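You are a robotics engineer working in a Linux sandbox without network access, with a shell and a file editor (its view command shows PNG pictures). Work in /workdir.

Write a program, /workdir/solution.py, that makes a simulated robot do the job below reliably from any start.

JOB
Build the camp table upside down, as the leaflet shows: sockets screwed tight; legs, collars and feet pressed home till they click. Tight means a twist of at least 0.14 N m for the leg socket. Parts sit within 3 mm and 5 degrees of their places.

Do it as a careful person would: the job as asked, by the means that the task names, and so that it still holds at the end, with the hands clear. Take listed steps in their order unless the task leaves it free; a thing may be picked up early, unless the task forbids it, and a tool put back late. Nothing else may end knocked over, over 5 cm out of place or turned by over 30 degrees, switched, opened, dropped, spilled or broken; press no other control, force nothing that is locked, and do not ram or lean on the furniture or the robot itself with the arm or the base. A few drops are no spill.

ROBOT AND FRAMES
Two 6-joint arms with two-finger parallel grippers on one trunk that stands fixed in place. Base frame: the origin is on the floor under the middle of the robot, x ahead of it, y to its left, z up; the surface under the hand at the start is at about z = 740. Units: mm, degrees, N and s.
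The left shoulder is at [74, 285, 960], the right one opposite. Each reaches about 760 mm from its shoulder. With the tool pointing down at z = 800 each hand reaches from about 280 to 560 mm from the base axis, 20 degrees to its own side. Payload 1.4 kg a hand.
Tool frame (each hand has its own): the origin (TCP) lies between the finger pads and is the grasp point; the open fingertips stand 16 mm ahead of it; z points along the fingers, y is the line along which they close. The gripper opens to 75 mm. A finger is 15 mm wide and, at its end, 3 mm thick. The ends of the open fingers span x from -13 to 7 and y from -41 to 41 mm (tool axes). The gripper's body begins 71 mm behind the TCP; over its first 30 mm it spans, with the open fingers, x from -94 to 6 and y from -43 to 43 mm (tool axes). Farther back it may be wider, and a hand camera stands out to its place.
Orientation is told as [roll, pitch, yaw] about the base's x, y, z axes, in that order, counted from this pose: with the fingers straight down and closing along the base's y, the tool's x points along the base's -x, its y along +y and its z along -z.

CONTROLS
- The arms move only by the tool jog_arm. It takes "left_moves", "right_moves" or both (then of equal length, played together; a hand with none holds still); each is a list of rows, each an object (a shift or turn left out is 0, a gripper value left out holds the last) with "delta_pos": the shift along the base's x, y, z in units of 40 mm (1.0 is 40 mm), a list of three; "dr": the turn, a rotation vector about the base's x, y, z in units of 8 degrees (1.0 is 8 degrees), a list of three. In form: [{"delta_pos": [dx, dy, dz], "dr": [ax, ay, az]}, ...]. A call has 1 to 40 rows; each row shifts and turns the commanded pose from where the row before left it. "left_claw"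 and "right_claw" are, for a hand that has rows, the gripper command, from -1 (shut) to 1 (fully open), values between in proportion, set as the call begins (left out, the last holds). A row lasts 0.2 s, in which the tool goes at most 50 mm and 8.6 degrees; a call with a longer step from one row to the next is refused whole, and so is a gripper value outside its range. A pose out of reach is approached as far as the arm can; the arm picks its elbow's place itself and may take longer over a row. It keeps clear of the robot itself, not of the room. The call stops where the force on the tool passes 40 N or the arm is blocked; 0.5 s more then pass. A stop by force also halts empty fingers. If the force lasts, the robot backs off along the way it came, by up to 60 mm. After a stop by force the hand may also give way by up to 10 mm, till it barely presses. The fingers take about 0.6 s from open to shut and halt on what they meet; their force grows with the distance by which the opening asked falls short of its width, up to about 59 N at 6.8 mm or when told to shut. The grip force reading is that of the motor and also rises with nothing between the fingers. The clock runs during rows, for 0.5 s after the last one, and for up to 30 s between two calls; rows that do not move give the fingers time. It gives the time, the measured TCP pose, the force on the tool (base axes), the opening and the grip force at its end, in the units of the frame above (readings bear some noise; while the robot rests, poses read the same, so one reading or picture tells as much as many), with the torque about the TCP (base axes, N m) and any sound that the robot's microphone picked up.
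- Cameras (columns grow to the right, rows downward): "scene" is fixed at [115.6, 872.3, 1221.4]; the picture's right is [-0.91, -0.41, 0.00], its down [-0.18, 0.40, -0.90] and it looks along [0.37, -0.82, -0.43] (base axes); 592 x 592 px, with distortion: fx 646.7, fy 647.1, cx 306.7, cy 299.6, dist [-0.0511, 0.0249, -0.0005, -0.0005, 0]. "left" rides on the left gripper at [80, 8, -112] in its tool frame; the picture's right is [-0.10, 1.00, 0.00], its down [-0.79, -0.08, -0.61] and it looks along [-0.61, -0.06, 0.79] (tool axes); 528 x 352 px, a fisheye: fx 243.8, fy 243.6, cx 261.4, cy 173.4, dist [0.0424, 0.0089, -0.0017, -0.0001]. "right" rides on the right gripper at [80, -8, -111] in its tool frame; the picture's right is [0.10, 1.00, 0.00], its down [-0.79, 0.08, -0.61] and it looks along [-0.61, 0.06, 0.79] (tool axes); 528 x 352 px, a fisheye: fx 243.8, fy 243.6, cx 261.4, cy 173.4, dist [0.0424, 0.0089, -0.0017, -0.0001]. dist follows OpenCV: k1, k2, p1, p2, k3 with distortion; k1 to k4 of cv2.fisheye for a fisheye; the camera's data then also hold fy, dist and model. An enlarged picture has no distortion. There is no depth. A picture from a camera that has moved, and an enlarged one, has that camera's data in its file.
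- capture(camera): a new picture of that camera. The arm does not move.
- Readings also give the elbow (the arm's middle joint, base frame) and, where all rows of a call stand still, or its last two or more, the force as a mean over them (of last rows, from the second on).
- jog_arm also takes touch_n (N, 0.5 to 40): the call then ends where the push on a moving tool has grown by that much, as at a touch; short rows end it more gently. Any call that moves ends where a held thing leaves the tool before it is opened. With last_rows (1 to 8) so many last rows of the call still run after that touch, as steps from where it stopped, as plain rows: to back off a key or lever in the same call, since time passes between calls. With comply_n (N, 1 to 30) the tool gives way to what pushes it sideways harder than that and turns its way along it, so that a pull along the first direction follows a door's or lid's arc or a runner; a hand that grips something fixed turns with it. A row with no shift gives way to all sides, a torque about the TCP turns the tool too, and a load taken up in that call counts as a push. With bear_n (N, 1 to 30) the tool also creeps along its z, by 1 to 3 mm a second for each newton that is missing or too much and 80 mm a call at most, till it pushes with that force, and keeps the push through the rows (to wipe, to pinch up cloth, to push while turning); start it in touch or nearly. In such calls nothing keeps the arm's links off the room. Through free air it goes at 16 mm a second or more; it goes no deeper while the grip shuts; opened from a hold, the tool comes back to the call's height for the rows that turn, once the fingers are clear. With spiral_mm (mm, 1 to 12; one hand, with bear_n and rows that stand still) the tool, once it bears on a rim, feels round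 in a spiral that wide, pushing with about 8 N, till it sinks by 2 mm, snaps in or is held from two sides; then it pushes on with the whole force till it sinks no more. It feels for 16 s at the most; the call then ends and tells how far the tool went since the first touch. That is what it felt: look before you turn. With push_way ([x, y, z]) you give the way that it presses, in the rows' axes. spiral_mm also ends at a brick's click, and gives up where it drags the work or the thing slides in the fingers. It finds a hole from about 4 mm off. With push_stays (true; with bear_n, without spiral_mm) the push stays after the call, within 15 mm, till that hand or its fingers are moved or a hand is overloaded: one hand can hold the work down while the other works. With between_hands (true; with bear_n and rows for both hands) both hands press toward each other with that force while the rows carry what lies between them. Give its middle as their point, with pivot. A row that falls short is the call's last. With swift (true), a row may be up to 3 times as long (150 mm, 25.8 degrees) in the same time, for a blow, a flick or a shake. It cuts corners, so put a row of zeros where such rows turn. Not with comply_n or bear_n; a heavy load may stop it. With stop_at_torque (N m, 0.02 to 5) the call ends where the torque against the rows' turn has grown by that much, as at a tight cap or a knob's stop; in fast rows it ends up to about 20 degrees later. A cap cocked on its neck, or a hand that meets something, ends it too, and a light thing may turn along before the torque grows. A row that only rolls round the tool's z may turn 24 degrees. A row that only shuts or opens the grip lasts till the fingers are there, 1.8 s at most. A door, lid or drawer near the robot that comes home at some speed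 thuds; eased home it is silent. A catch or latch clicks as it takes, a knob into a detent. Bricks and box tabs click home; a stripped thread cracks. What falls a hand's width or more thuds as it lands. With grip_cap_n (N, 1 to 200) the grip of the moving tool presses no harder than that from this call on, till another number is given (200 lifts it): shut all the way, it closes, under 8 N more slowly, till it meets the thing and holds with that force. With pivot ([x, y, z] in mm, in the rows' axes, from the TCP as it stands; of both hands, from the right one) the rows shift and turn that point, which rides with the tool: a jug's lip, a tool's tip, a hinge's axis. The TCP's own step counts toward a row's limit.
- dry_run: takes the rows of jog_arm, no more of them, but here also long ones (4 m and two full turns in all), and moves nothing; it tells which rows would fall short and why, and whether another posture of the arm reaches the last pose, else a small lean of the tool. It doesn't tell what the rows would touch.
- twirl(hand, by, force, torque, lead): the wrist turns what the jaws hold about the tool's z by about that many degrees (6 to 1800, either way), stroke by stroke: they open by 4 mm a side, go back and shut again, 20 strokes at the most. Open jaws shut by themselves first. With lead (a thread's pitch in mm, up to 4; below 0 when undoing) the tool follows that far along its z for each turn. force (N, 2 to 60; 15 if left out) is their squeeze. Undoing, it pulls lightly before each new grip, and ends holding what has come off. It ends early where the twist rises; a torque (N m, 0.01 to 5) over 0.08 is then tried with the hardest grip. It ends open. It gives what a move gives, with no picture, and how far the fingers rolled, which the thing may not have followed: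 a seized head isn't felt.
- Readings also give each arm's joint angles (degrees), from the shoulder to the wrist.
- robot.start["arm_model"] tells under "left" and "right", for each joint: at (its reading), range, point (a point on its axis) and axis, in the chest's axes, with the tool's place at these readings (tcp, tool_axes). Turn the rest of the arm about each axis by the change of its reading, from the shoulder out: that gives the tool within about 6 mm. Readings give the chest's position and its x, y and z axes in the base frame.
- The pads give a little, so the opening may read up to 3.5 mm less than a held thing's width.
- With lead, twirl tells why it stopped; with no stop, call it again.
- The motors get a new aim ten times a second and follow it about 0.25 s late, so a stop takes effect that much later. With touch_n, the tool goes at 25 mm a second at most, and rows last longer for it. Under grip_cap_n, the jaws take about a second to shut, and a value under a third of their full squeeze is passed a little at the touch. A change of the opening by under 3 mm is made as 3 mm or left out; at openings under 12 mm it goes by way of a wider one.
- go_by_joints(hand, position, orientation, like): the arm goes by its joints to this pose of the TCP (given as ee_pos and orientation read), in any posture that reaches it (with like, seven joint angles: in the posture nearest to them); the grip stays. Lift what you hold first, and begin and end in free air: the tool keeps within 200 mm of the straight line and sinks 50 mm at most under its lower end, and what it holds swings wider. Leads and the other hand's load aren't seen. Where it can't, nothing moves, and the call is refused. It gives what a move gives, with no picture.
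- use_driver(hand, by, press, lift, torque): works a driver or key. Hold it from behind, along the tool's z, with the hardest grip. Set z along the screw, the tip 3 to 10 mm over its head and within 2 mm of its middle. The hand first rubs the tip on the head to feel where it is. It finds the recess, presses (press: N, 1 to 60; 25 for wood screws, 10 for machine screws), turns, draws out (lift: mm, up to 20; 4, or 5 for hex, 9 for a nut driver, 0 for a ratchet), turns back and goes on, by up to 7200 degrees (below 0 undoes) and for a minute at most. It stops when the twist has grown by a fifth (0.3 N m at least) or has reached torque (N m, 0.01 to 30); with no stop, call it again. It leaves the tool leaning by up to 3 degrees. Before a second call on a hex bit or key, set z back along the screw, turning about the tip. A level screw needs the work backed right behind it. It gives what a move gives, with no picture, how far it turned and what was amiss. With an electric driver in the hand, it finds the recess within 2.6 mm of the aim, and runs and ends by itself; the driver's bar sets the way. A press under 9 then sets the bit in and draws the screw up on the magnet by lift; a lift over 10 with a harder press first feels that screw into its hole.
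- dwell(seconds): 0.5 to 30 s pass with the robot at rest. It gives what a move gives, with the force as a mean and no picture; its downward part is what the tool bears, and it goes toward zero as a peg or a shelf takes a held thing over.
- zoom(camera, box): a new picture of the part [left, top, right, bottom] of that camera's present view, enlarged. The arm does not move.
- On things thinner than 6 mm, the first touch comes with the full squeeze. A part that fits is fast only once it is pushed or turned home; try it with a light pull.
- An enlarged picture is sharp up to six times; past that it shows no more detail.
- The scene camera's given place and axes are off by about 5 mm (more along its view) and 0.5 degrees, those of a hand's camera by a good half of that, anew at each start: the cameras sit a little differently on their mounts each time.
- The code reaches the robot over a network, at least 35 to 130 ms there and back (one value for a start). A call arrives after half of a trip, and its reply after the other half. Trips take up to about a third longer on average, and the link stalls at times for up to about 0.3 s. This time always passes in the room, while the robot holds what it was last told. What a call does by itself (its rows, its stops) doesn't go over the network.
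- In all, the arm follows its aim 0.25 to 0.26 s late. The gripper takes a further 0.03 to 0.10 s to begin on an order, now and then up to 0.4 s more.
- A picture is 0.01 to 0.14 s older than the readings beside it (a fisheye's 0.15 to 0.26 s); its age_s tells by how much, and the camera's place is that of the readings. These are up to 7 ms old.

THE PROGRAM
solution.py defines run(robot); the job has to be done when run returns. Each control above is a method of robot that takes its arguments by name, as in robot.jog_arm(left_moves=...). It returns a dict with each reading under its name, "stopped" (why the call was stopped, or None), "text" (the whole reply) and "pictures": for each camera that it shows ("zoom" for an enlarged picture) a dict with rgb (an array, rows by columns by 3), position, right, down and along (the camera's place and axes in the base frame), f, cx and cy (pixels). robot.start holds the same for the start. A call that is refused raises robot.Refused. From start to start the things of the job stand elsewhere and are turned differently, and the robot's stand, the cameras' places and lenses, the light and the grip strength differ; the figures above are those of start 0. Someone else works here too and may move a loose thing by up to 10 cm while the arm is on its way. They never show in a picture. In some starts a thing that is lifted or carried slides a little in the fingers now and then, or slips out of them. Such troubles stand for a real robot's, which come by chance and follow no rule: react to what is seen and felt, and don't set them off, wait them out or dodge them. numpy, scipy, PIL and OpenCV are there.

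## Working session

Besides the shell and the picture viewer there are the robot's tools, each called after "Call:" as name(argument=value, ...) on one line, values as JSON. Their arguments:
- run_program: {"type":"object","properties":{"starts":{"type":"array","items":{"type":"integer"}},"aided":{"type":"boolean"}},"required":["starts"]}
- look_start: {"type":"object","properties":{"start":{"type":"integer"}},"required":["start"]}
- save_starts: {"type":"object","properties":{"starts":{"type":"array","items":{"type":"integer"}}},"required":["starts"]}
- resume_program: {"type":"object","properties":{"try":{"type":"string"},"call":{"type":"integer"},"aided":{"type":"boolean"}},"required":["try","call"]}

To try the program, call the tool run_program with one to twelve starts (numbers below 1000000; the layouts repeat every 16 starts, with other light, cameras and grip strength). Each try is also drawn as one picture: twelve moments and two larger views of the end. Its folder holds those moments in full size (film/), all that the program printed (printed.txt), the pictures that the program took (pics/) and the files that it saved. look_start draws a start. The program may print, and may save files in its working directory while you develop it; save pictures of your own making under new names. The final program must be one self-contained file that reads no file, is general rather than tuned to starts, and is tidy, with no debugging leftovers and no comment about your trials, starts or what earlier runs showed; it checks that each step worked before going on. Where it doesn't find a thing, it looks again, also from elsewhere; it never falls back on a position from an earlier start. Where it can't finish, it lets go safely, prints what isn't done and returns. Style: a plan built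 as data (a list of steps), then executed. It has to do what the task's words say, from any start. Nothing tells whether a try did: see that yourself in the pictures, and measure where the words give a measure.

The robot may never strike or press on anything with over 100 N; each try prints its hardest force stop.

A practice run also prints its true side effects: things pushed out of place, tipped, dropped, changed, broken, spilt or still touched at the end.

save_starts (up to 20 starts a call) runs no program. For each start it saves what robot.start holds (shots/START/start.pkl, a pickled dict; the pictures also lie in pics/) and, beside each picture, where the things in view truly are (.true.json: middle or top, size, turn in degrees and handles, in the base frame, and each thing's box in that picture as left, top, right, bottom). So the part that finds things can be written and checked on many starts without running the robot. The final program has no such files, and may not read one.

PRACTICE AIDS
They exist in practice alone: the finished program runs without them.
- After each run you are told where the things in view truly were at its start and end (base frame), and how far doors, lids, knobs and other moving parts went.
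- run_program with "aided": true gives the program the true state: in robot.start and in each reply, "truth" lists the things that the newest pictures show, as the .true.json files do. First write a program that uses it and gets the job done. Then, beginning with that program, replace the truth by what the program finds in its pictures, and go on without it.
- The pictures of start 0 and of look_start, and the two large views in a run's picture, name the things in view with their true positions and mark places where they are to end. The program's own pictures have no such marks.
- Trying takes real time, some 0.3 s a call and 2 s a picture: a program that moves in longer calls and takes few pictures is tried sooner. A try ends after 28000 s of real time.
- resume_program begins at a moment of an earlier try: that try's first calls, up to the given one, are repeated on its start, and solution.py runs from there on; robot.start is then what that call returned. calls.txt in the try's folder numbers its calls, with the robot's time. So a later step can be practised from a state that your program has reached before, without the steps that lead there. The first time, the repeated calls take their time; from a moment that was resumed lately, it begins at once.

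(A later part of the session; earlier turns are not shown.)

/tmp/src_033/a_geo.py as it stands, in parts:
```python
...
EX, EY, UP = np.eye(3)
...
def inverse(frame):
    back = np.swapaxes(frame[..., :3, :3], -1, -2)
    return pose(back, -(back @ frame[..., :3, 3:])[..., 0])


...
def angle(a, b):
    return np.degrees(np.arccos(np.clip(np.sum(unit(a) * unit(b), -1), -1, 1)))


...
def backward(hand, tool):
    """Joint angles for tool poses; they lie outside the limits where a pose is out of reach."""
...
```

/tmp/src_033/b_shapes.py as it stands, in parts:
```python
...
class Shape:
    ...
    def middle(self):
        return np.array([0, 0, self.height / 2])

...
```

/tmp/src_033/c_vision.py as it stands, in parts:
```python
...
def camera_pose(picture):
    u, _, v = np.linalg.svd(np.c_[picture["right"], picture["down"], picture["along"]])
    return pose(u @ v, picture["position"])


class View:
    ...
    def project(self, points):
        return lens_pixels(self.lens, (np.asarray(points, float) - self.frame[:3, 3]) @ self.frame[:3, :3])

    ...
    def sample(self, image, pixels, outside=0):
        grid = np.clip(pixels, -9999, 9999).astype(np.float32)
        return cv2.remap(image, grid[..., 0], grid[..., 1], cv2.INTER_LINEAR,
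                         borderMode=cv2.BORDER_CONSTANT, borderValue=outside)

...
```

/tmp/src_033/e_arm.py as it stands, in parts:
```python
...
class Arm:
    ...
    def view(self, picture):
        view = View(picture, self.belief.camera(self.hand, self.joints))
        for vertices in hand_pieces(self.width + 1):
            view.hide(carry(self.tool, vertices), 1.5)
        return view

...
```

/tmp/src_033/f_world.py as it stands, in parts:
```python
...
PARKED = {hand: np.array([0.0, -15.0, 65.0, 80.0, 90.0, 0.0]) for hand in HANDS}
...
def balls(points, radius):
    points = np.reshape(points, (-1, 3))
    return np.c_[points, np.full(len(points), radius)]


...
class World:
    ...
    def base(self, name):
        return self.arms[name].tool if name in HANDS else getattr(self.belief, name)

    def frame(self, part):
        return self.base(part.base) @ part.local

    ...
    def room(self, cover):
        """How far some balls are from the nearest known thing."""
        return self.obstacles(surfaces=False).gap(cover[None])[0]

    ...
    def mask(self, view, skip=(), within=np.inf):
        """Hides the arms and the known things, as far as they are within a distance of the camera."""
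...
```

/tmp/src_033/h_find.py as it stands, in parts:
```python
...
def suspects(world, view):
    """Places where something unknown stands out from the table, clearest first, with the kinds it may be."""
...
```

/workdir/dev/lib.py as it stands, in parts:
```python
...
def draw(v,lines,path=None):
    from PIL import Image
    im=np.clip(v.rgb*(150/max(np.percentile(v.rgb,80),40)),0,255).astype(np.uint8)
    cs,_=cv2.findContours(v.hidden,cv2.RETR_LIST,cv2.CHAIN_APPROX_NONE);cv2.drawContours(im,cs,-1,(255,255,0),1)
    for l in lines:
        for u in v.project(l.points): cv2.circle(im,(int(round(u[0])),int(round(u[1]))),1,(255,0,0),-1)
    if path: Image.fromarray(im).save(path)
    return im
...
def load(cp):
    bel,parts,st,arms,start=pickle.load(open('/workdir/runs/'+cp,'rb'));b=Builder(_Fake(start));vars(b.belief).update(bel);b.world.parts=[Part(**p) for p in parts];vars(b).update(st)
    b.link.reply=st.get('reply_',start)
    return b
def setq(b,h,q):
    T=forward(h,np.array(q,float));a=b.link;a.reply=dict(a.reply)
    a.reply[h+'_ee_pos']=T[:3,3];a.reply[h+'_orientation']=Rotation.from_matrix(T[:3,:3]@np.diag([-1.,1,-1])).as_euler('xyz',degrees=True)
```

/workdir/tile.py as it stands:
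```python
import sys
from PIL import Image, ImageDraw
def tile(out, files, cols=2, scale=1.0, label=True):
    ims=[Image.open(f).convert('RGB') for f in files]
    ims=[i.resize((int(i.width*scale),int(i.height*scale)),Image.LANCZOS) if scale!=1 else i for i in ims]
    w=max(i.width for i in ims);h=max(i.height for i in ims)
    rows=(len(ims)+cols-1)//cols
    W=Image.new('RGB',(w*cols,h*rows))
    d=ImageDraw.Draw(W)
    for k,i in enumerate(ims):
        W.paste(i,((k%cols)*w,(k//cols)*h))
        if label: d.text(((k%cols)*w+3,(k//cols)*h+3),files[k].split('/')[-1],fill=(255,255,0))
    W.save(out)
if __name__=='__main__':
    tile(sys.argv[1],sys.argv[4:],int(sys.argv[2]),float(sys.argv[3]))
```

View /tmp/t.png

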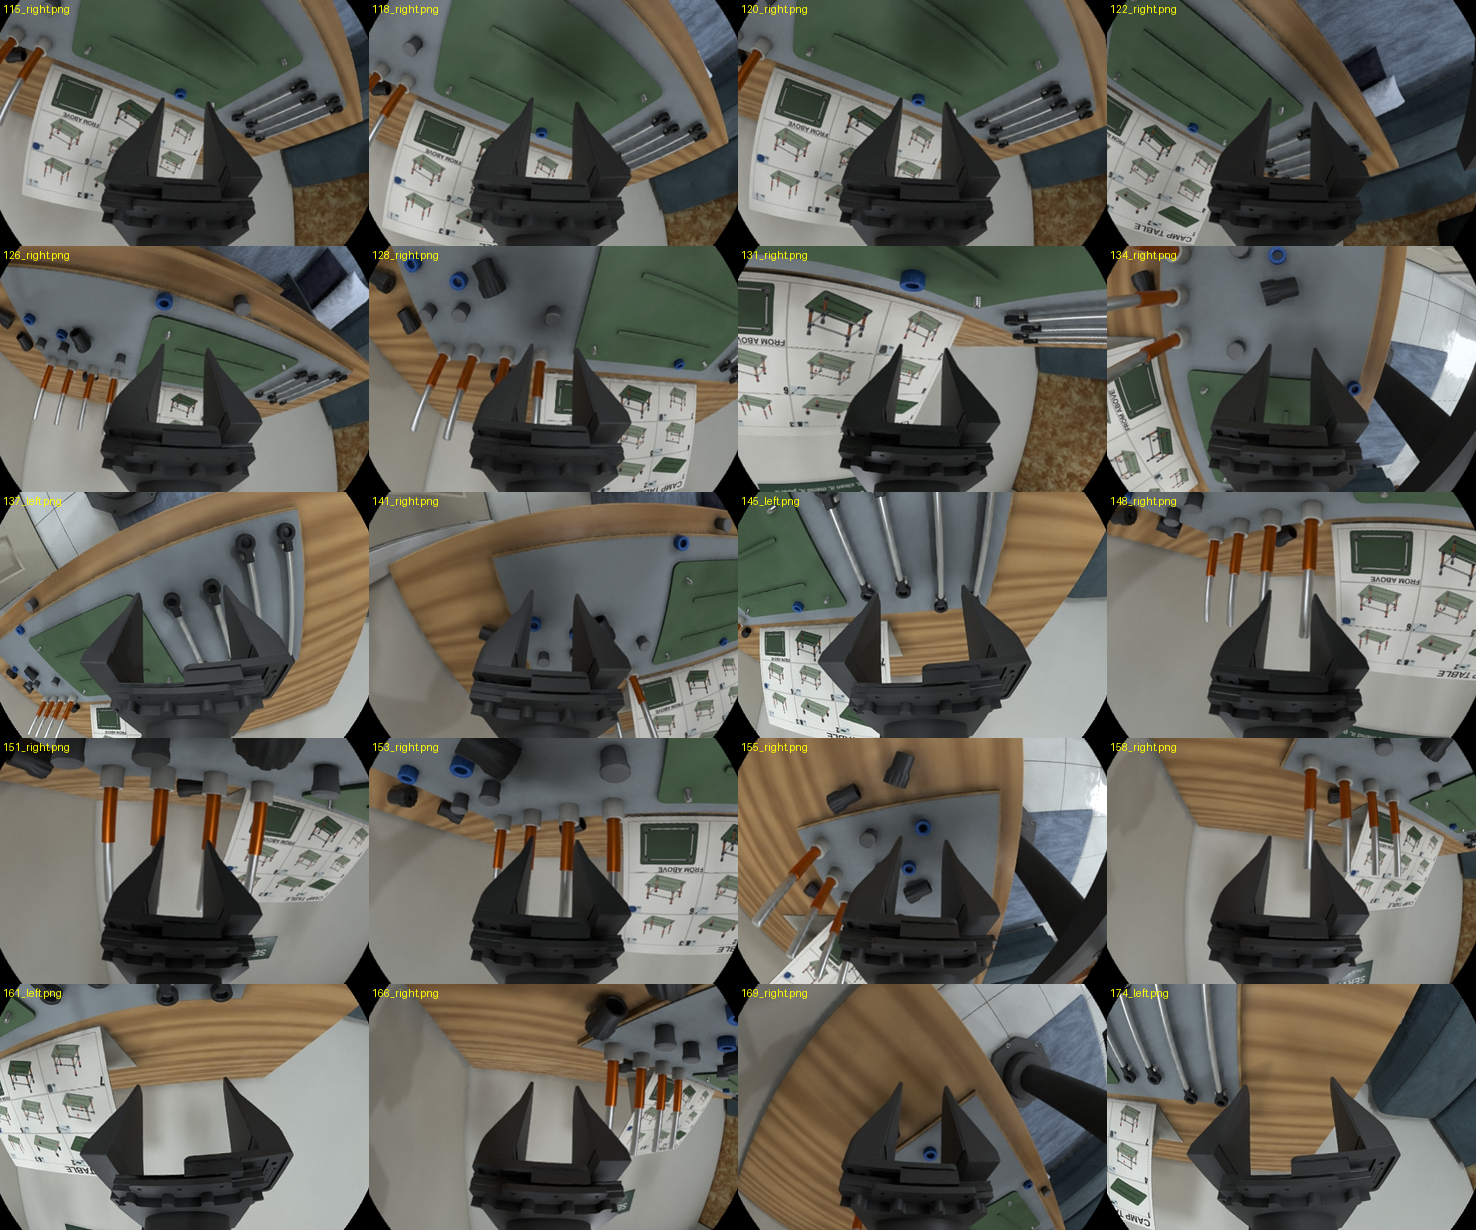

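```bash
cd /workdir && cat dev/lib.py | head -60; cat dev/w3.py | head -40; ls runs/033_start92/dump | head -30 | tr '\n' ' '; cat dev/tail.py
```

```text
import glob,os
_src=os.environ.get('SRC','/workdir/src')
for _f in sorted(glob.glob(_src+'/[a-z]_*.py')): exec(compile(open(_f).read(),_f,'exec'),globals())
np.set_printoptions(precision=2,suppress=True,linewidth=170)

import pickle
def undump(p):
    def fat(v):
        if isinstance(v,list): return [fat(x) for x in v]
        if isinstance(v,tuple) and len(v) and isinstance(v[0],str) and v[0]=='view':
            rgb=cv2.imdecode(v[1],1);w=View(dict(v[3],rgb=rgb),v[4]);w.hidden=np.unpackbits(v[2])[:w.hidden.size].reshape(w.hidden.shape).copy();w.slack=v[5];return w
        return v
    return fat(pickle.load(open(p,'rb')))
def draw(v,lines,path=None):
    from PIL import Image
    im=np.clip(v.rgb*(150/max(np.percentile(v.rgb,80),40)),0,255).astype(np.uint8)
    cs,_=cv2.findContours(v.hidden,cv2.RETR_LIST,cv2.CHAIN_APPROX_NONE);cv2.drawContours(im,cs,-1,(255,255,0),1)
    for l in lines:
        for u in v.project(l.points): cv2.circle(im,(int(round(u[0])),int(round(u[1]))),1,(255,0,0),-1)
    if path: Image.fromarray(im).save(path)
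    return im
class _Fake:
    def __init__(s,start): s.start=start
def load(cp):
    bel,parts,st,arms,start=pickle.load(open('/workdir/runs/'+cp,'rb'));b=Builder(_Fake(start));vars(b.belief).update(bel);b.world.parts=[Part(**p) for p in parts];vars(b).update(st)
    b.link.reply=st.get('reply_',start)
    return b
def setq(b,h,q):
    T=forward(h,np.array(q,float));a=b.link;a.reply=dict(a.reply)
    a.reply[h+'_ee_pos']=T[:3,3];a.reply[h+'_orientation']=Rotation.from_matrix(T[:3,:3]@np.diag([-1.,1,-1])).as_euler('xyz',degrees=True)
exec(open('/workdir/dev/base.py').read())
for cp in sys.argv[1:]:
    b=load(cp);W=b.world;print('==',cp,{k:sum(p.kind==k for p in W.parts) for k in STOCK},flush=True)
    for h in HANDS: setq(b,h,PARKED[h])
    def shift_aside(part,m):
        T=W.frame(part)@m.pick;q=W.belief.joints_for(m.hand,T)
        print('    aside',part.kind,W.middle(part).round(),desc(b,m),'open',m.grasp.opening,'q',q.round(),'gap',W.gaps(W.obstacles(m.hand,[part],postures=PARKED),m.hand,q[None],m.grasp.opening),f'{time.time()-t:.0f}s',flush=True);W.put(part,m.target.frame);part.slot=m.target.supports[0].slot if m.target.supports else None
    def carry_out(part,m):
        print('    final',part.kind,W.middle(part).round(),desc(b,m),flush=True);return None,None
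    b.shift_aside=shift_aside;b.carry_out=carry_out;b.survey=lambda k:None;b.confirm=lambda *a:None;b.recover=lambda:None
    last=None
    for step in PLAN[:int(os.environ.get('N',99))]:
        t=time.time();p=W.fitted(step.kind,step.slot);H=W.belief.top@home(step.kind,step.slot)
        if p and p.done: continue
        if step.kind!=last and step.kind not in TOPPINGS: b.fetch_early(PLAN)
        last=step.kind
        try: p=p or b.deliver(step)[0]
        except Setback as e:
            print('  FAIL',step.kind,step.slot,e);p=(W.loose(step.kind) or [None])[0]
            if p is None: p=Part(step.kind);W.parts.append(p)
        W.put(p,H);p.slot=step.slot;p.done=True
        if time.time()-t>15: print('  slow',round(time.time()-t))
0007_1_find_fingers_x.pkl 0010_2_find_fingers_x.pkl 0013_3_find_fingers_x.pkl 0016_4_find_fingers_x.pkl 0020_5_find_fingers_x.pkl 0023_6_find_fingers_x.pkl 0026_7_find_fingers_x.pkl 0029_8_find_fingers_x.pkl 0064_9_refit_collar.pkl 0084_10_refit_collar.pkl 0086_11_refit_collar.pkl 0089_12_refit_collar.pkl 0092_13_refit_collar.pkl 0127_14_obs.pkl 0156_15_refit_collar.pkl 0166_16_measure_hold_collar.pkl 0175_17_refit_socket.pkl 0183_18_measure_hold_socket.pkl 0192_19_refit_socket.pkl 0200_20_measure_hold_socket.pkl 0206_21_anchored_stud.pkl 0206_22_anchored_stud.pkl 0206_23_gauge_socket.pkl 0221_24_refit_socket.pkl 0311_25_refit_socket.pkl 0320_26_measure_hold_socket.pkl 0327_27_anchored_stud.pkl 0327_28_anchored_stud.pkl 0327_29_gauge_socket.pkl 0330_30_anchored_stud.pkl 

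# ================= dev harness
import sys,os,pickle,time,traceback,inspect as _insp
from PIL import Image
np.set_printoptions(precision=1,suppress=True,linewidth=200)
_NAMES={'leg socket':'socket','lock collar':'collar','rubber foot':'foot','table leg':'leg','long brace':'long brace','short brace':'short brace'}
class _Cap(BaseException): pass
class _R:
    def __init__(s,r): s.r=r;s.start=r.start;s.n=0;s.clock=0;s.truth=r.start.get('truth');s.pics=0
    def __getattr__(s,k):
        f=getattr(s.r,k)
        if k=='Refused': return f
        def g(**a):
            if s.n>2600 or time.process_time()>1100: raise _Cap()
            s.n+=1;o=f(**a);k=='jog_arm' and _jog(s,a,o);s.clock=o.get('clock',s.clock);s.pics+=k in('zoom','capture')
            if o.get('truth'): s.truth=o['truth']
            return o
        return g
_G={}
def _jog(s,a,o):
    for h in HANDS:
        if h+'_moves' not in a: continue
        c=_G.setdefault('cmd',{}).get(h)
        if c is None: c=read_pose(o,h)
        else:
            for r in a[h+'_moves']: c=nudged(c,np.r_[np.multiply(r.get('dr',[0,0,0]),8),np.multiply(r.get('delta_pos',[0,0,0]),40)])
        if o['stopped']: c=read_pose(o,h)
        _G['cmd'][h]=c;fr=[x.function for x in _insp.stack(0)[2:7] if x.function not in('g','play','_play2')]
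        open('jog.txt','a').write(f"{s.n} {h} {fr[0]} {len(a[h+'_moves'])} "+' '.join(f'{x:.2f}' for x in np.r_[backward(h,c),backward(h,read_pose(o,h))])+'\n')
def _dump(tag,*a):
    def slim(v):
        if isinstance(v,list): return [slim(x) for x in v]
        if isinstance(v,View): return ('view',cv2.imencode('.png',v.rgb,[cv2.IMWRITE_PNG_COMPRESSION,1])[1],np.packbits(v.hidden),v.lens,v.frame,v.slack)
        return v
    _G['j']=_G.get('j',0)+1;os.makedirs('dump',exist_ok=True);pickle.dump([slim(x) for x in a],open(f"dump/{_G['r'].n:04d}_{_G['j']}_{tag.replace(' ','')}.pkl",'wb'))
def _log(*a): _G['f'].write(f"[{_G['r'].n} {_G['r'].clock:.0f}] "+'  '*_G.get('d',0)+' '.join(str(x) for x in a)+'\n')
def _fmt(x):
    if isinstance(x,Part): return f'<{x.kind} {x.base} {x.slot}>'
    if isinstance(x,Arm): return x.hand
    if isinstance(x,Stance): return f'S{x.frame[:3,3]}t{angle(x.frame[:3,2],UP):.0f}'
    if isinstance(x,Move): return f'M({x.hand} ga{angle(x.pick[:3,2],-UP):.0f}{"+-"[int(x.grasp.frame[0,2]<0)]} w{x.grasp.width} {x.grasp.frame[:3,3]} {_fmt(x.target)})'
    if isinstance(x,np.ndarray): return str(x[:3,3]) if x.shape==(4,4) else str(x) if x.size<8 else '..'
    if isinstance(x,(list,tuple)): return '['+' '.join(map(_fmt,x[:6]))+']'
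    if isinstance(x,float): return f'{x:.2f}'
    if isinstance(x,View): return 'view'
    if isinstance(x,Fit): return f'fit q{x.quality:.2f}'
    if isinstance(x,Step): return f'{x.kind}/{x.slot}'
    return str(x)[:90]
def _trace(cls,name):
    f=getattr(cls,name)
    def g(self,*a,**k):
        _log(name,*map(_fmt,a));_G['d']=_G.get('d',0)+1
        try:
            o=f(self,*a,**k)
            if o is not None and not isinstance(o,(Arm,tuple)): _log('=',_fmt(o))
            return o
        except Setback as e:
            if not getattr(e,'said',0): _log('SETBACK',e);e.said=1
            raise
        finally: _G['d']-=1
    setattr(cls,name,g)
def _pic(v,lines,tag):
    im=np.clip(v.rgb*(150/max(np.percentile(v.rgb,80),40)),0,255).astype(np.uint8)
    cs,_=cv2.findContours(v.hidden,cv2.RETR_LIST,cv2.CHAIN_APPROX_NONE);cv2.drawContours(im,cs,-1,(255,255,0),1)
    for l in lines:
        for u in v.project(l.points): cv2.circle(im,(int(round(u[0])),int(round(u[1]))),1,(255,0,0),-1)
    os.makedirs('dbg',exist_ok=True);Image.fromarray(im).save(f"dbg/{_G['r'].n:04d}_{tag.replace(' ','')}.jpg",quality=88)
_fit=fit_shape
def fit_shape(views,pieces,frame,cov,pivot=(0,0,0),*a,**k):
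    f=_fit(views,pieces,frame,cov,pivot,*a,**k);kind=next((n for n,s in SHAPES.items() if s.pieces is pieces),'x');who=sys._getframe(1+(sys._getframe(1).f_code.co_name=='best_fit')).f_code.co_name
    if any(fr.function=='identify' for fr in _insp.stack(0)[1:6]) or any(fr.function=='fit_eyes' for fr in _insp.stack(0)[1:6]): return f
    if any(fr.function=='refit' for fr in _insp.stack(0)[1:5]): return f
    _dump(who+'_'+kind,views,kind,frame,cov,pivot)
    _log('fit',kind,carry(f.frame,pivot),f'tilt {angle(f.frame[:3,2],UP):.1f} q{f.quality:.2f} n{len(f.matched)} moved',twist_between(frame@shift(*pivot),f.frame@shift(*pivot)))
    if who in('gauge',): _log('  sd',np.sqrt(np.diag(f.covariance))*10,'eyes',*[(v.frame[:3,3]-f.frame[:3,3]).round() for v in views])
    _G['i']=_G.get('i',0)+1
    for k,v in enumerate(views): _pic(v,[silhouette(v,pieces,f.frame)],f"{who}_{kind}_{_G['i']}_{k}")
    return f
_fe=fit_eyes
def fit_eyes(views,shape,frame):
    f=_fe(views,shape,frame);kind=next(n for n,s in SHAPES.items() if s is shape)
    _dump('gauge_'+kind,views,kind,frame,None,(0,0,0))
    _log('EYES',kind,f.frame[:3,3],f'tilt {angle(f.frame[:3,2],UP):.1f} q{f.quality:.2f} views {len(views)} moved',twist_between(frame,f.frame),'sd',[np.sqrt(np.linalg.eigvalsh(f.scatter(o))) for o in shape.openings])
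    _G['i']=_G.get('i',0)+1
    for k,v in enumerate(views): _pic(v,[silhouette(v,shape.pieces,f.frame)],f"gauge_{kind}_{_G['i']}_{k}")
    return f
_ident=identify
def identify(world,view,point,kinds):
    kind,f=_ident(world,view,point,kinds);_log('identify',point,kinds,'->',kind,carry(f.frame,SHAPES[kind].middle),f'tilt {angle(f.frame[:3,2],UP):.0f} q{f.quality:.2f}')
    _pic(view,[silhouette(view,SHAPES[kind].pieces,f.frame)],'id_'+kind);return kind,f
_refit=refit
def refit(world,view,part):
    F=world.frame(part);f=_refit(world,view,part);k=part.kind;m=shift(*SHAPES[k].middle)
    _log('refit',k,carry(f.frame,SHAPES[k].middle),f'tilt {angle(f.frame[:3,2],UP):.1f} q{f.quality:.2f} v{shown(view,k,f.frame):.1f} moved',twist_between(F@m,f.frame@m))
    _dump('refit_'+k,view,k,F,copy.deepcopy(vars(world.belief)),part.slot);_pic(view,[silhouette(view,SHAPES[k].pieces,f.frame)],'refit_'+k);return f
_route=route
def route(world,part,goals):
    t=time.process_time();m=_route(world,part,goals);_log('route',part.kind,world.middle(part),_fmt(m),f'{time.process_time()-t:.0f}s');return m
_obs=Belief.observe
def _observe(self,view,hand,joints,fixed=()):
    rel=lambda:inverse(self.top)@self.tool(hand,joints);a=rel();b4=copy.deepcopy(vars(self));s4=self.state;o=_obs(self,view,hand,joints)
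    if self.state is s4: o=f'IGNORED {o}' and (_log('obs ignored'),_dump('obs',view,b4,hand,joints),_pic(view,[straight_edges(view,self.top,rim_runs(TOP_HALF,14,TOP_THICK,'green'),5)],'obs'),o)[-1]
    _log('obs',hand[0],'zoom' if fixed else '',o,'tool/top moved',twist_between(a,rel()),'top',self.value('top'),'board',self.value('board'))
    if fixed or not o: _pic(view,[silhouette(view,p,self.top@pl) for p,pl in fixed]+[straight_edges(view,self.top,rim_runs(TOP_HALF,14,TOP_THICK,'green'),5)],'obs')
    return o
Belief.observe=_observe
_play=Arm.play
def _play2(self,aims,rest=1,**o):
    try: _play(self,aims,rest,**o)
    finally:
        r=self.reply;h=self.hand;who=sys._getframe(1).f_code.co_name
        extra=[l for l in r['text'].split('\n') if not l.startswith(('left_','right_','chest','clock')) and l.strip() and 'joints allow' not in l and 'stops so far' not in l]
        F=np.array(r[h+'_force'])
        if who not in('settle','slide','follow') or extra or norm(F)>6:
            _log('.',who,self.tool[:3,3],'lag',twist_between(self.reading,self.aim),'F',F,'Mz',r[h+'_moment'][2],'w',r[h+'_grip_width'],*[e[:330] for e in extra])
Arm.play=_play2
for _n,_f in list(vars(Builder).items()):
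    if callable(_f) and _n[0]!='_' and not _insp.isgeneratorfunction(_f) and _n not in('other','watch','look','close_up','missing','part_at','goals','drive','park','travel','hold_of','back_off','nearer_arm','attempt','left_on','carry_out','build'): _trace(Builder,_n)
for _n in('lower','seek','press','drag'): _trace(Arm,_n)
def _save(b,name):
    st={k:v for k,v in vars(b).items() if k not in('link','arms','world','belief')};st['reply_']=b.link.reply
    st['n_']=_G['r'].n;st['k_']=_G.get('k',0)
    pickle.dump((vars(b.belief),[vars(p) for p in b.world.parts],st,{h:{k:v for k,v in vars(a).items() if k not in('link','belief','grasp')} for h,a in b.arms.items()},_G['start']),open(f'{name}.pkl','wb'));_log('CHECKPOINT',name,'pics',_G['r'].pics,'cpu',round(time.process_time()))
_perform=Builder.perform
def _perform2(self,step):
    _G['k']=k=PLAN.index(step)
    _G['c']=c=_G.get('c',-1)+1;_save(self,f'cp{c:02d}')
    return _perform(self,step)
Builder.perform=_perform2
_run=run
def run(robot):
    _G['f']=sys.stdout=open('out.txt','w',buffering=1);r=_G['r']=_R(robot);_G['start']={k:v for k,v in robot.start.items() if k!='truth'}
    try:
        if not RESUME: _run(r)
        else:
            bel,parts,st,arms,start=pickle.load(open(RESUME,'rb'));r.start=_G['start']=start;b=Builder(r);vars(b.belief).update(bel);b.world.parts=[p for p in b.world.parts if p.kind in('cup','stud') and not any(q['kind']=='cup' for q in parts)]+[Part(**p) for p in parts];vars(b).update(st)
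            for h in HANDS: vars(b.arms[h]).update({k:v for k,v in arms[h].items() if k in('aim','lead')})
            b.link.reply={**st.get('reply_',{}),**robot.start}
            r.n=st.get('n_',0)
            b.build([s for s in PLAN[:UNTIL] if not getattr(b.world.fitted(s.kind,s.slot),'done',0)])
            if not UNTIL: b.finish(PLAN)
            _save(b,'cp99')
    except _Cap: _log('CAPPED')
    except Exception: _log('CRASH',''.join(traceback.format_exc().splitlines(True)[-9:]))
    _log('END pics',r.pics,'cpu',round(time.process_time()))
def _attempt(self,action,*a):
    try: action(*a)
    except Setback as e: _log('FAILED',getattr(action,'__name__',''),*map(_fmt,a),e);return False
    except Exception:
        _log('CRASH',''.join(traceback.format_exc().splitlines(True)[-9:]));return False
    return True
Builder.attempt=_attempt
ATTEMPTS=4
```

```bash
cd /workdir && cat dev/base.py; cat > /tmp/q1.py <<'E'
exec(open('/workdir/dev/base.py').read())
import json
from PIL import Image
b=load('033_start92/cp00.pkl');W=b.world
print([(p.kind,W.middle(p).round()) for p in W.parts if p.kind in('collar','socket','foot')])
for n in (115,118,120,131):
    J=json.load(open(f'/workdir/runs/033_start92/pics/{n}_right.json'));J['rgb']=np.array(Image.open(f'/workdir/runs/033_start92/pics/{n}_right.png').convert('RGB'))
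    tool=camera_pose(J)@inverse(b.belief.seats['right']);q=backward('right',tool);setq(b,'right',q);setq(b,'left',PARKED['left'])
    v=b.arms['right'].view(J);W.mask(v)
    px=v.project(np.array([[622,-23,763.]]));print(n,px,v.sample(v.hidden,px,1),angle(np.array([622,-23,763.])-v.frame[:3,3],-UP),angle(np.array([622,-23,763.])-v.frame[:3,3],v.frame[:3,2]))
    print([(p.round(),k,round(W.room(balls(p,0)),1)) for p,k in suspects(W,v)][:4])
    draw(v,[],f'/tmp/v{n}.png')
E
OMP_NUM_THREADS=1 python /tmp/q1.py; python tile.py /tmp/t.png 2 1.2 /tmp/v115.png /tmp/v118.png /tmp/v120.png /tmp/v131.png
```

```text
exec(open('/workdir/dev/lib.py').read())
import sys,json,glob,time
KIT={0:(435,50),1:(435,100),2:(535,0),3:(485,0),4:(535,100),5:(435,200),6:(485,50),7:(535,-50),8:(485,50),9:(385,100),10:(485,50),11:(435,0),12:(535,-50),13:(385,0),14:(385,50),15:(435,50)}
NAMES={'leg socket':'socket','lock collar':'collar','rubber foot':'foot','table leg':'leg','long brace':'long brace','short brace':'short brace'}
def truth_frame(t):
    k=NAMES[t['name']]
    return k,pose(at=t['centre'])@spin(UP,t['yaw']-90*(k not in('long brace','short brace')))@spin(EY,t['tilt'])@shift(*-SHAPES[k].middle)
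def fake(s):
    d=pickle.load(open(f'/workdir/shots/{s}/start.pkl','rb'));b=Builder(_Fake(d));b.belief.begin(np.array([0,*KIT[s%16],751.]));W=b.world;seen={}
    for h in HANDS: setq(b,h,PARKED[h])
    for f in glob.glob(f'/workdir/shots/{s}/pics/*.true.json'):
        for t in json.load(open(f))['things']:
            if NAMES[t['name']] in('socket','collar','foot'): seen[tuple(t['centre'])]=truth_frame(t)
    for k,F in seen.values(): p=Part(k,'board',None);W.put(p,F);W.parts.append(p)
    return b
def desc(b,m):
    g=m.grasp.frame;F=m.target.frame;_,tool=Stance(b.world,m.target.part,F,supports=m.target.supports,force=m.target.force,choices=[m.grasp]).best(m.hand)
    f=f" Fmax {MOST_LAG/lag(m.hand,backward(m.hand,tool),1):.0f}" if m.target.force else ''
    return f"{m.hand[0]} pt{angle(m.pick[:3,2],-UP):.0f} ga{angle(g[:3,2],-UP):.0f} w{m.grasp.width:.0f} > {F[:3,3].round(0).astype(int).tolist()} t{angle(F[:3,2],UP):.0f}{f};"
def restore(s,state):
    d=pickle.load(open(f'/workdir/shots/{s%16}/start.pkl','rb'));b=Builder(_Fake(d));bel,parts,reply=state
    vars(b.belief).update(bel);b.world.parts=[Part(**p) for p in parts];b.link.reply={**d,**reply};return b
def truths(s):
    out=[]
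    for f in glob.glob(f'/workdir/shots/{s%16}/pics/*.true.json'):
        for t in json.load(open(f))['things']:
            if NAMES[t['name']] in('socket','collar','foot'): out.append((NAMES[t['name']],tuple(np.array(t['centre'])-[*KIT[s%16],751]),t['tilt']))
    return sorted(set(out))
[('collar', array([ 526., -370.,  755.])), ('collar', array([ 495., -432.,  755.])), ('socket', array([ 589., -491.,  753.])), ('foot', array([ 568., -248.,  761.])), ('socket', array([ 510., -511.,  753.])), ('foot', array([ 569., -432.,  761.])), ('socket', array([ 517., -323.,  764.])), ('foot', array([ 570., -374.,  761.])), ('collar', array([ 435., -333.,  755.])), ('foot', array([ 363., -102.,  750.])), ('socket', array([ 726., -337.,  753.]))]
115 [[243.74 122.71]] [[0]] 51.287292186423755 12.597580481421529
[(array([491., -48., 753.]), ['long brace', 'short brace'], np.float64(1.8))]
118 [[230.5 179.3]] [[1]] 54.552769489602206 7.387460131053398
[(array([490., -57., 753.]), ['long brace', 'short brace'], np.float64(2.7)), (array([581., -77., 753.]), ['long brace', 'short brace'], np.float64(-1.5))]
120 [[241.67 130.09]] [[0]] 53.32438088029782 11.172778112753313
[(array([ 584., -122.,  753.]), ['long brace', 'short brace'], np.float64(-0.6)), (array([582., -75., 753.]), ['long brace', 'short brace'], np.float64(-1.3))]
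131 [[213.17  29.79]] [[0]] 60.40236032843749 35.03207623570969
[]
```

```bash
cd /workdir && W=200 dev/o 033_start84 762 830 all | grep -vE "obs |fit leg|  sd" | head -70
```

```text
[762 1381] . seek [616.5 206.4 893.3] lag [-0.2 0.1 0.1 -1.4 0.8 -0.6] F [-1.5 -0.3 0.9] Mz 0.0 w 10.8
[763 1382] . seek [616.2 206.5 892.7] lag [-0.7 0.6 0.1 -2.1 -0.2 -5.7] F [-1.7 -2.5 0.7] Mz -0.01 w 10.8
[764 1383] . seek [615.5 207. 890.3] lag [-0.9 1.1 0.2 -2.3 -1.7 -9. ] F [ 3.2 3.3 -0.5] Mz 0.0 w 10.8
[765 1384] . seek [616.6 205.5 888. ] lag [ -1.6 1.5 0.1 -4.4 -1.3 -12.3] F [4. 5. 0.1] Mz 0.01 w 10.8
[766 1385] . seek [616.9 206.6 889.4] lag [-0.1 0. 0.2 -1.7 0.7 -2.4] F [-1.8 -1. -0.6] Mz -0.01 w 10.8
[766 1385] = True
[766 1385] lower [615.2 207.3 874.2] -1
[767 1387] . slide [617.2 205. 877.9] lag [-0.1 -0.1 0.3 -2.1 2.3 1.2] F [-5.8 -6.3 0.7] Mz -0.04 w 10.8
[769 1389] = -0.15
[769 1389] = [615.2 207.3 874.2]
[769 1389] press [615.2 207.3 874.2] 22.00
[770 1390] . press [615.7 207. 873.3] lag [ -3.4 3.2 0.1 -6.3 -5.5 -28.4] F [0.2 0.8 2.5] Mz 0.04 w 10.8
[771 1391] . press [615.4 206.4 872.3] lag [ -6.5 6.2 0.2 -12.8 -11.7 -56.5] F [ 0.2 -0.3 4.1] Mz -0.03 w 10.8
[772 1392] . press [617. 207.6 878.1] lag [0. 0. 0. 0. 0. 0.] F [ 0.1 0.6 -0.6] Mz 0.02 w 10.8 stopped in row 2 (right hand): the arm was blocked; the commanded pose is now the measured one
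[773 1394] . ease [616.9 207.3 877.1] lag [ 0.2 -0.2 -0. 0.1 0.3 1. ] F [-0.2 0.7 -0.2] Mz -0.04 w 10.8
[774 1394] . slide [614.2 208.1 878.1] lag [ 0. -0.4 -0.6 1. -0.9 5. ] F [ 4.9 3.1 -2.2] Mz 0.02 w 10.8
[775 1396] . press [614.8 208.1 870.6] lag [ -6.8 6.3 -0.6 -15.5 -16.7 -71.2] F [-1.8 -0.4 7.9] Mz 0.02 w 10.8
[776 1397] . ease [616.8 207.6 874.3] lag [ 0.1 0.2 -0.1 -2. 0.5 -3.6] F [-5.7 -6.3 0.7] Mz -0.01 w 10.8
[778 1400] . press [615.2 209.7 877.3] lag [0. 0. 0. 0. 0. 0.] F [ 1.3 1. -0.1] Mz 0.02 w 10.5 stopped in row 2 (right hand): the arm was blocked; the commanded pose is now the measured one
[779 1401] . ease [615.1 209.8 876.6] lag [ 0.1 -0.1 -0.1 0.1 -0.1 0.7] F [ 0.9 -0.3 0. ] Mz -0.02 w 10.5
[781 1403] . press [614.5 208.7 870. ] lag [ -7.5 7.3 -0.2 -15.6 -17.6 -80.5] F [-3.9 -3.7 8.6] Mz 0.0 w 10.5
[782 1405] . ease [614.5 209.8 874.9] lag [-0.7 1.1 0. 0. -1.1 -4.9] F [1.6 0.5 0.7] Mz 0.03 w 10.5
[784 1408] . press [616.9 211.6 875. ] lag [0. 0. 0. 0. 0. 0.] F [ 1.7 1.8 -0.9] Mz -0.01 w 10.5 stopped in row 2 (right hand): the arm was blocked; the commanded pose is now the measured one
[785 1408] . ease [616.8 211.6 874.7] lag [ 0. -0.1 -0. 0.1 0. 0.3] F [ 1.5 1.3 -0.7] Mz 0.01 w 10.5
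[787 1411] . press [613.3 211.1 869.8] lag [ -7.7 7.5 -0.3 -14.4 -20. -80.3] F [-6. -5.5 8.3] Mz 0.0 w 10.8
[787 1411] = False
[787 1411] release right <leg right 1> [617.9 209.2 775.4]
[788 1412] . ease [613.8 211.9 874.3] lag [-0.2 0.5 0.1 -0.5 -0.8 -4.6] F [-2. -1.8 0.3] Mz -0.03 w 10.5
[789 1414] . grip [613.6 211.8 874.5] lag [-0. 0.3 -0. -0.3 -0.7 -4.7] F [-0.5 0.4 -0.7] Mz 0.01 w 25.7
[790 1415] SETBACK the leg didn't click
[790 1415] FAILED _perform2 leg/1 the leg didn't click
[790 1415] recover
[793 1424] CHECKPOINT cp05 pics 195 cpu 183
[793 1424] perform leg/0
[793 1424] press leg/0
[793 1424] confirm right <leg top 0>
[797 1432] remeasure right <leg top 0>
[798 1432] = True
[798 1432] grasp <leg top 0> M(right ga30+ w12 [ -4.7 0. 123.2] S[569.8 -47.2 777.3]t0)
[799 1443] . grip [546.2 -62.7 962. ] lag [-0. 0. -0.1 0.4 -0.5 0. ] F [ 0. -0.3 0.6] Mz -0.01 w 25.7
[800 1445] . follow [544.4 -63.8 939.1] lag [ 0.3 -0.3 0.3 0.5 2.3 3. ] F [-5.8 -2.5 -1.4] Mz 0.01 w 25.7
[806 1452] . grip [566.1 -50. 900.8] lag [-0.1 -0.2 -0.1 0.7 -0.7 -0.2] F [-1.3 0. 0.3] Mz -0.03 w 10.5
[806 1452] press [566.1 -50. 900.8] 22.00
[807 1453] . press [565.5 -49.7 899.9] lag [ -1.4 2.3 -0.1 -7. -4.4 -13.6] F [1.2 0.3 4.7] Mz -0.02 w 10.5
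[808 1454] . press [565.3 -50.1 899.1] lag [ -2.6 4.7 -0.1 -14.9 -8.3 -27.7] F [-0.3 0.4 4.6] Mz -0.01 w 10.5
[809 1455] . press [564.7 -50.5 898.3] lag [ -3.9 7.2 -0.2 -22.7 -12.3 -41.1] F [0.6 0.8 9.7] Mz -0.01 w 10.5
[810 1456] . press [564.3 -50.6 897.7] lag [ -5.2 9.7 -0.2 -31.2 -16.9 -54.2] F [ 0.6 0.3 12.2] Mz 0.01 w 10.5
[811 1457] . press [563.3 -50.4 895.7] lag [ -6.5 12.1 -0.3 -39.3 -22. -65.1] F [ 1.3 0.5 16.7] Mz 0.04 w 10.5 heard: snap
[811 1457] = True
[811 1457] release right <leg right 0> [570.1 -48.7 775.4]
[812 1459] . ease [564.7 -49.3 899.3] lag [-0.6 0.6 -0.2 -1.4 -1.1 -3.5] F [-3. -1.2 -1.4] Mz -0.08 w 10.5
[813 1460] . grip [564.7 -49.1 899.6] lag [-0.5 0.7 -0.3 -1.4 -1.3 -3.8] F [-0.2 -0.5 -0.6] Mz -0.01 w 26.4
[814 1462] CHECKPOINT cp06 pics 199 cpu 194
[814 1462] perform leg/3
[814 1462] press leg/3
[814 1462] deliver leg/3
[814 1462] route leg [ 662.4 -173.6 831.4] [M(right ga50+ w16 [-7.3 0. 85.1] S[446.7 236.4 775.4]t0)] 2s
[814 1462] grasp <leg board None> M(right ga50+ w16 [-7.3 0. 85.1] S[446.7 236.4 775.4]t0)
[815 1465] . grip [541.3 -62.8 934.1] lag [ 0.6 -1.1 0.3 2.5 1.3 6.7] F [1.9 0.7 0. ] Mz 0.0 w 30.4
[817 1469] remeasure right <leg board None>
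[818 1469] = True
[822 1474] . grip [ 655.6 -177.6 838.5] lag [-0.3 -0. -0. -0.4 1.2 -0.2] F [-1.5 -1.7 -0.5] Mz 0.0 w 14.6
[823 1476] place right <leg right None> S[446.7 236.4 775.4]t0
[823 1476] hover right <leg right None> S[446.7 236.4 775.4]t0
[825 1481] measure_hold right <leg right None>
[826 1481] = True
[827 1482] = <function Builder.hover.<locals>.above at 0x7fed0a451800>
[827 1482] gauge right <leg right None> [<socket top 3>]
```

```bash
cd /workdir && W=200 dev/o 033_start87 825 900 all | grep -vE "obs |fit leg|  sd" | head -70
```

```text
[828 1447] EYES long brace [421.8 -46.8 950.5] tilt 3.4 q0.96 views 4 moved [-0.8 3.3 -0.6 -0.7 -0.6 1.1] sd [array([0.1, 0.3]), array([0.1, 0.5])]
[828 1447] = [[ 0.2 -0. ]
[830 1451] seek [420.1 -43.4 948.6] [[ 395.3 -174.1 934.6]
[831 1452] . seek [420.5 -44.3 947.7] lag [ 0.4 0.2 0.1 -0.4 0.9 -2.5] F [ 0.1 -1.4 1.2] Mz 0.11 w 7.2
[832 1453] . seek [420.1 -44.3 947.2] lag [ 0.5 0.3 0.1 -0.8 1.5 -3.7] F [0. 0.3 1.4] Mz 0.01 w 7.2
[833 1454] . seek [420.1 -44.3 946.8] lag [ 0.9 0.7 0. -1.6 2. -5. ] F [ 0.7 -0.7 3.2] Mz 0.1 w 7.2
[834 1455] . seek [420. -44.5 945.8] lag [ 1. 0.9 -0.1 -2.4 2.8 -5.7] F [-0.1 0.5 0.4] Mz 0.04 w 7.2
[835 1456] . seek [418. -44.2 938.8] lag [ 0.7 0.7 0. -1.4 3.1 -0.7] F [ 0.6 0.2 -0.2] Mz -0.08 w 7.2
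[836 1457] . seek [418.7 -44.6 936. ] lag [-0.1 0. 0.1 1.3 1.2 1.8] F [-0.8 0.6 0.1] Mz -0.04 w 7.2
[836 1457] = True
[836 1457] lower [420.1 -43.4 873.6] -1
[846 1471] = 0.38
[846 1471] = [420.1 -43.4 873.6]
[846 1471] release left <long brace left 2> [422.1 -46.8 859.6]
[847 1472] . ease [419.1 -43.9 874.8] lag [-0.1 -0.1 0.2 0.8 0.4 -0.8] F [-1.3 0. -0.3] Mz 0.06 w 7.2
[848 1473] . grip [420.2 -44.8 876.5] lag [ 0.2 0.3 0.4 -0.4 1.3 -2.4] F [ 0.9 -1.6 -0.4] Mz 0.02 w 21.2
[849 1475] confirm right <long brace top 2>
[850 1475] remeasure right <long brace top 2>
[851 1475] refit long brace [425.2 -48.3 886.1] tilt 5.1 q0.65 v0.8 moved [-4.9 1. -0.1 0.6 -0.2 21.6]
[851 1475] = True
[851 1475] SETBACK the long brace is stuck on the legs
[851 1475] FAILED _perform2 long brace/2 the long brace is stuck on the legs
[851 1475] recover
[854 1486] CHECKPOINT cp10 pics 217 cpu 181
[854 1486] perform long brace/2
[854 1486] thread long brace/2
[854 1486] confirm right <long brace top 2>
[855 1486] remeasure right <long brace top 2>
[856 1486] refit long brace [421.4 -45.7 868.5] tilt 1.8 q0.93 v0.5 moved [ 3.2 -0.7 0.1 0.8 0.6 -17.7]
[856 1486] = True
[856 1486] grasp <long brace top 2> M(right ga15- w7 [ 2.3 -0. 13.7] S[421.4 -45.9 863.5]t2)
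[857 1489] . grip [500.4 -74.2 894.7] lag [ 0.1 -0. -0.3 -0.3 -0.3 -0.9] F [-2.4 -0.6 -0.1] Mz -0.02 w 21.2
[863 1497] . grip [419.9 -47.2 875.7] lag [ 0. -0.5 -0. 1.1 0.1 0.4] F [-1.5 -0.4 -0.2] Mz -0.01 w 7.6
[863 1497] lower [420.2 -43.8 871.8] -1
[863 1497] SETBACK a pose is out of the right arm's reach
[863 1497] FAILED _perform2 long brace/2 a pose is out of the right arm's reach
[863 1497] recover
[863 1497] free_hand right
[864 1498] . ease [419.9 -47. 876.3] lag [ 0.2 -0.2 -0.1 0. -0.2 -0.5] F [-2.1 -1.1 0.2] Mz 0.02 w 7.6
[864 1498] release right <long brace right 2> [420.1 -45.3 864. ]
[865 1499] . ease [419.9 -47. 876.3] lag [ 0. 0. -0. 0. 0. 0.] F [-0.5 -0.2 -0.7] Mz 0.0 w 7.6
[866 1500] . grip [420.2 -46.7 876.9] lag [ 0.1 -0.2 -0.1 -0.3 -0.3 -0.6] F [-1.1 -0.6 0.2] Mz 0.03 w 20.8
[869 1505] CHECKPOINT cp11 pics 221 cpu 184
[869 1505] perform long brace/2
[869 1505] thread long brace/2
[869 1505] confirm right <long brace top 2>
[870 1505] remeasure right <long brace top 2>
[871 1505] refit long brace [421.5 -45.7 867.4] tilt 1.0 q0.86 v0.5 moved [ 1.9 4.6 179.7 0.9 -0.2 -1.6]
[871 1505] = True
[871 1505] fetch_early [socket/1 socket/0 socket/2 socket/3 leg/1 leg/0]
[871 1505] CHECKPOINT cp12 pics 223 cpu 194
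[871 1505] perform short brace/0
[871 1505] thread short brace/0
[871 1505] deliver short brace/0
[871 1505] route short brace [544. 151. 762.6] [M(left ga52+ w7 [10.6 5.4 14.4] S[ 476.1 -191.1 869.6]t0)] 1s
[871 1505] grasp <short brace board None> M(left ga52+ w7 [10.6 5.4 14.4] S[ 476.1 -191.1 869.6]t0)
[872 1518] . grip [ 320.5 291.4 1251.4] lag [-0. 0. -0.3 0.6 -0.4 -0.3] F [1.3 0.3 0.6] Mz 0.0 w 14.4
[875 1527] remeasure left <short brace board None>
[876 1527] refit short brace [542.9 148.9 762.5] tilt 0.6 q0.83 v0.9 moved [-0.5 -0.3 -0.6 -1.4 -1.8 -0.1]
[876 1527] = True
[879 1532] . grip [554.4 154.9 771.8] lag [ 0. -0. -0.3 -0.9 -0.3 -0.3] F [ 0.1 -0.5 0. ] Mz 0.02 w 7.2
[880 1533] place left <short brace left None> S[ 476.1 -191.1 869.6]t0
[880 1533] hover left <short brace left None> S[ 476.1 -191.1 869.6]t0
[882 1539] measure_hold left <short brace left None>
[883 1539] fit short brace [ 486.1 -191.4 967.1] tilt 1.9 q0.84 n263 moved [-1.8 -0.4 -0.1 0.6 -0. 2.5]
[883 1539] = True
[885 1542] . settle [ 486.4 -190. 965.1] lag [ 0.7 0.4 0.3 1.1 1.6 -4.1] F [-4.5 5.3 -0.9] Mz 0.01 w 7.2
[886 1543] = <function Builder.hover.<locals>.above at 0x7fc989d08900>
[886 1543] gauge left <short brace left None> [<leg top 0> <leg top 2>]
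[890 1546] EYES short brace [ 476. -189.4 947.8] tilt 1.3 q0.95 views 2 moved [-1.2 1. 0. -1.9 0.6 -1.5] sd [array([0.2, 0.9]), array([0.2, 0.8])]
```

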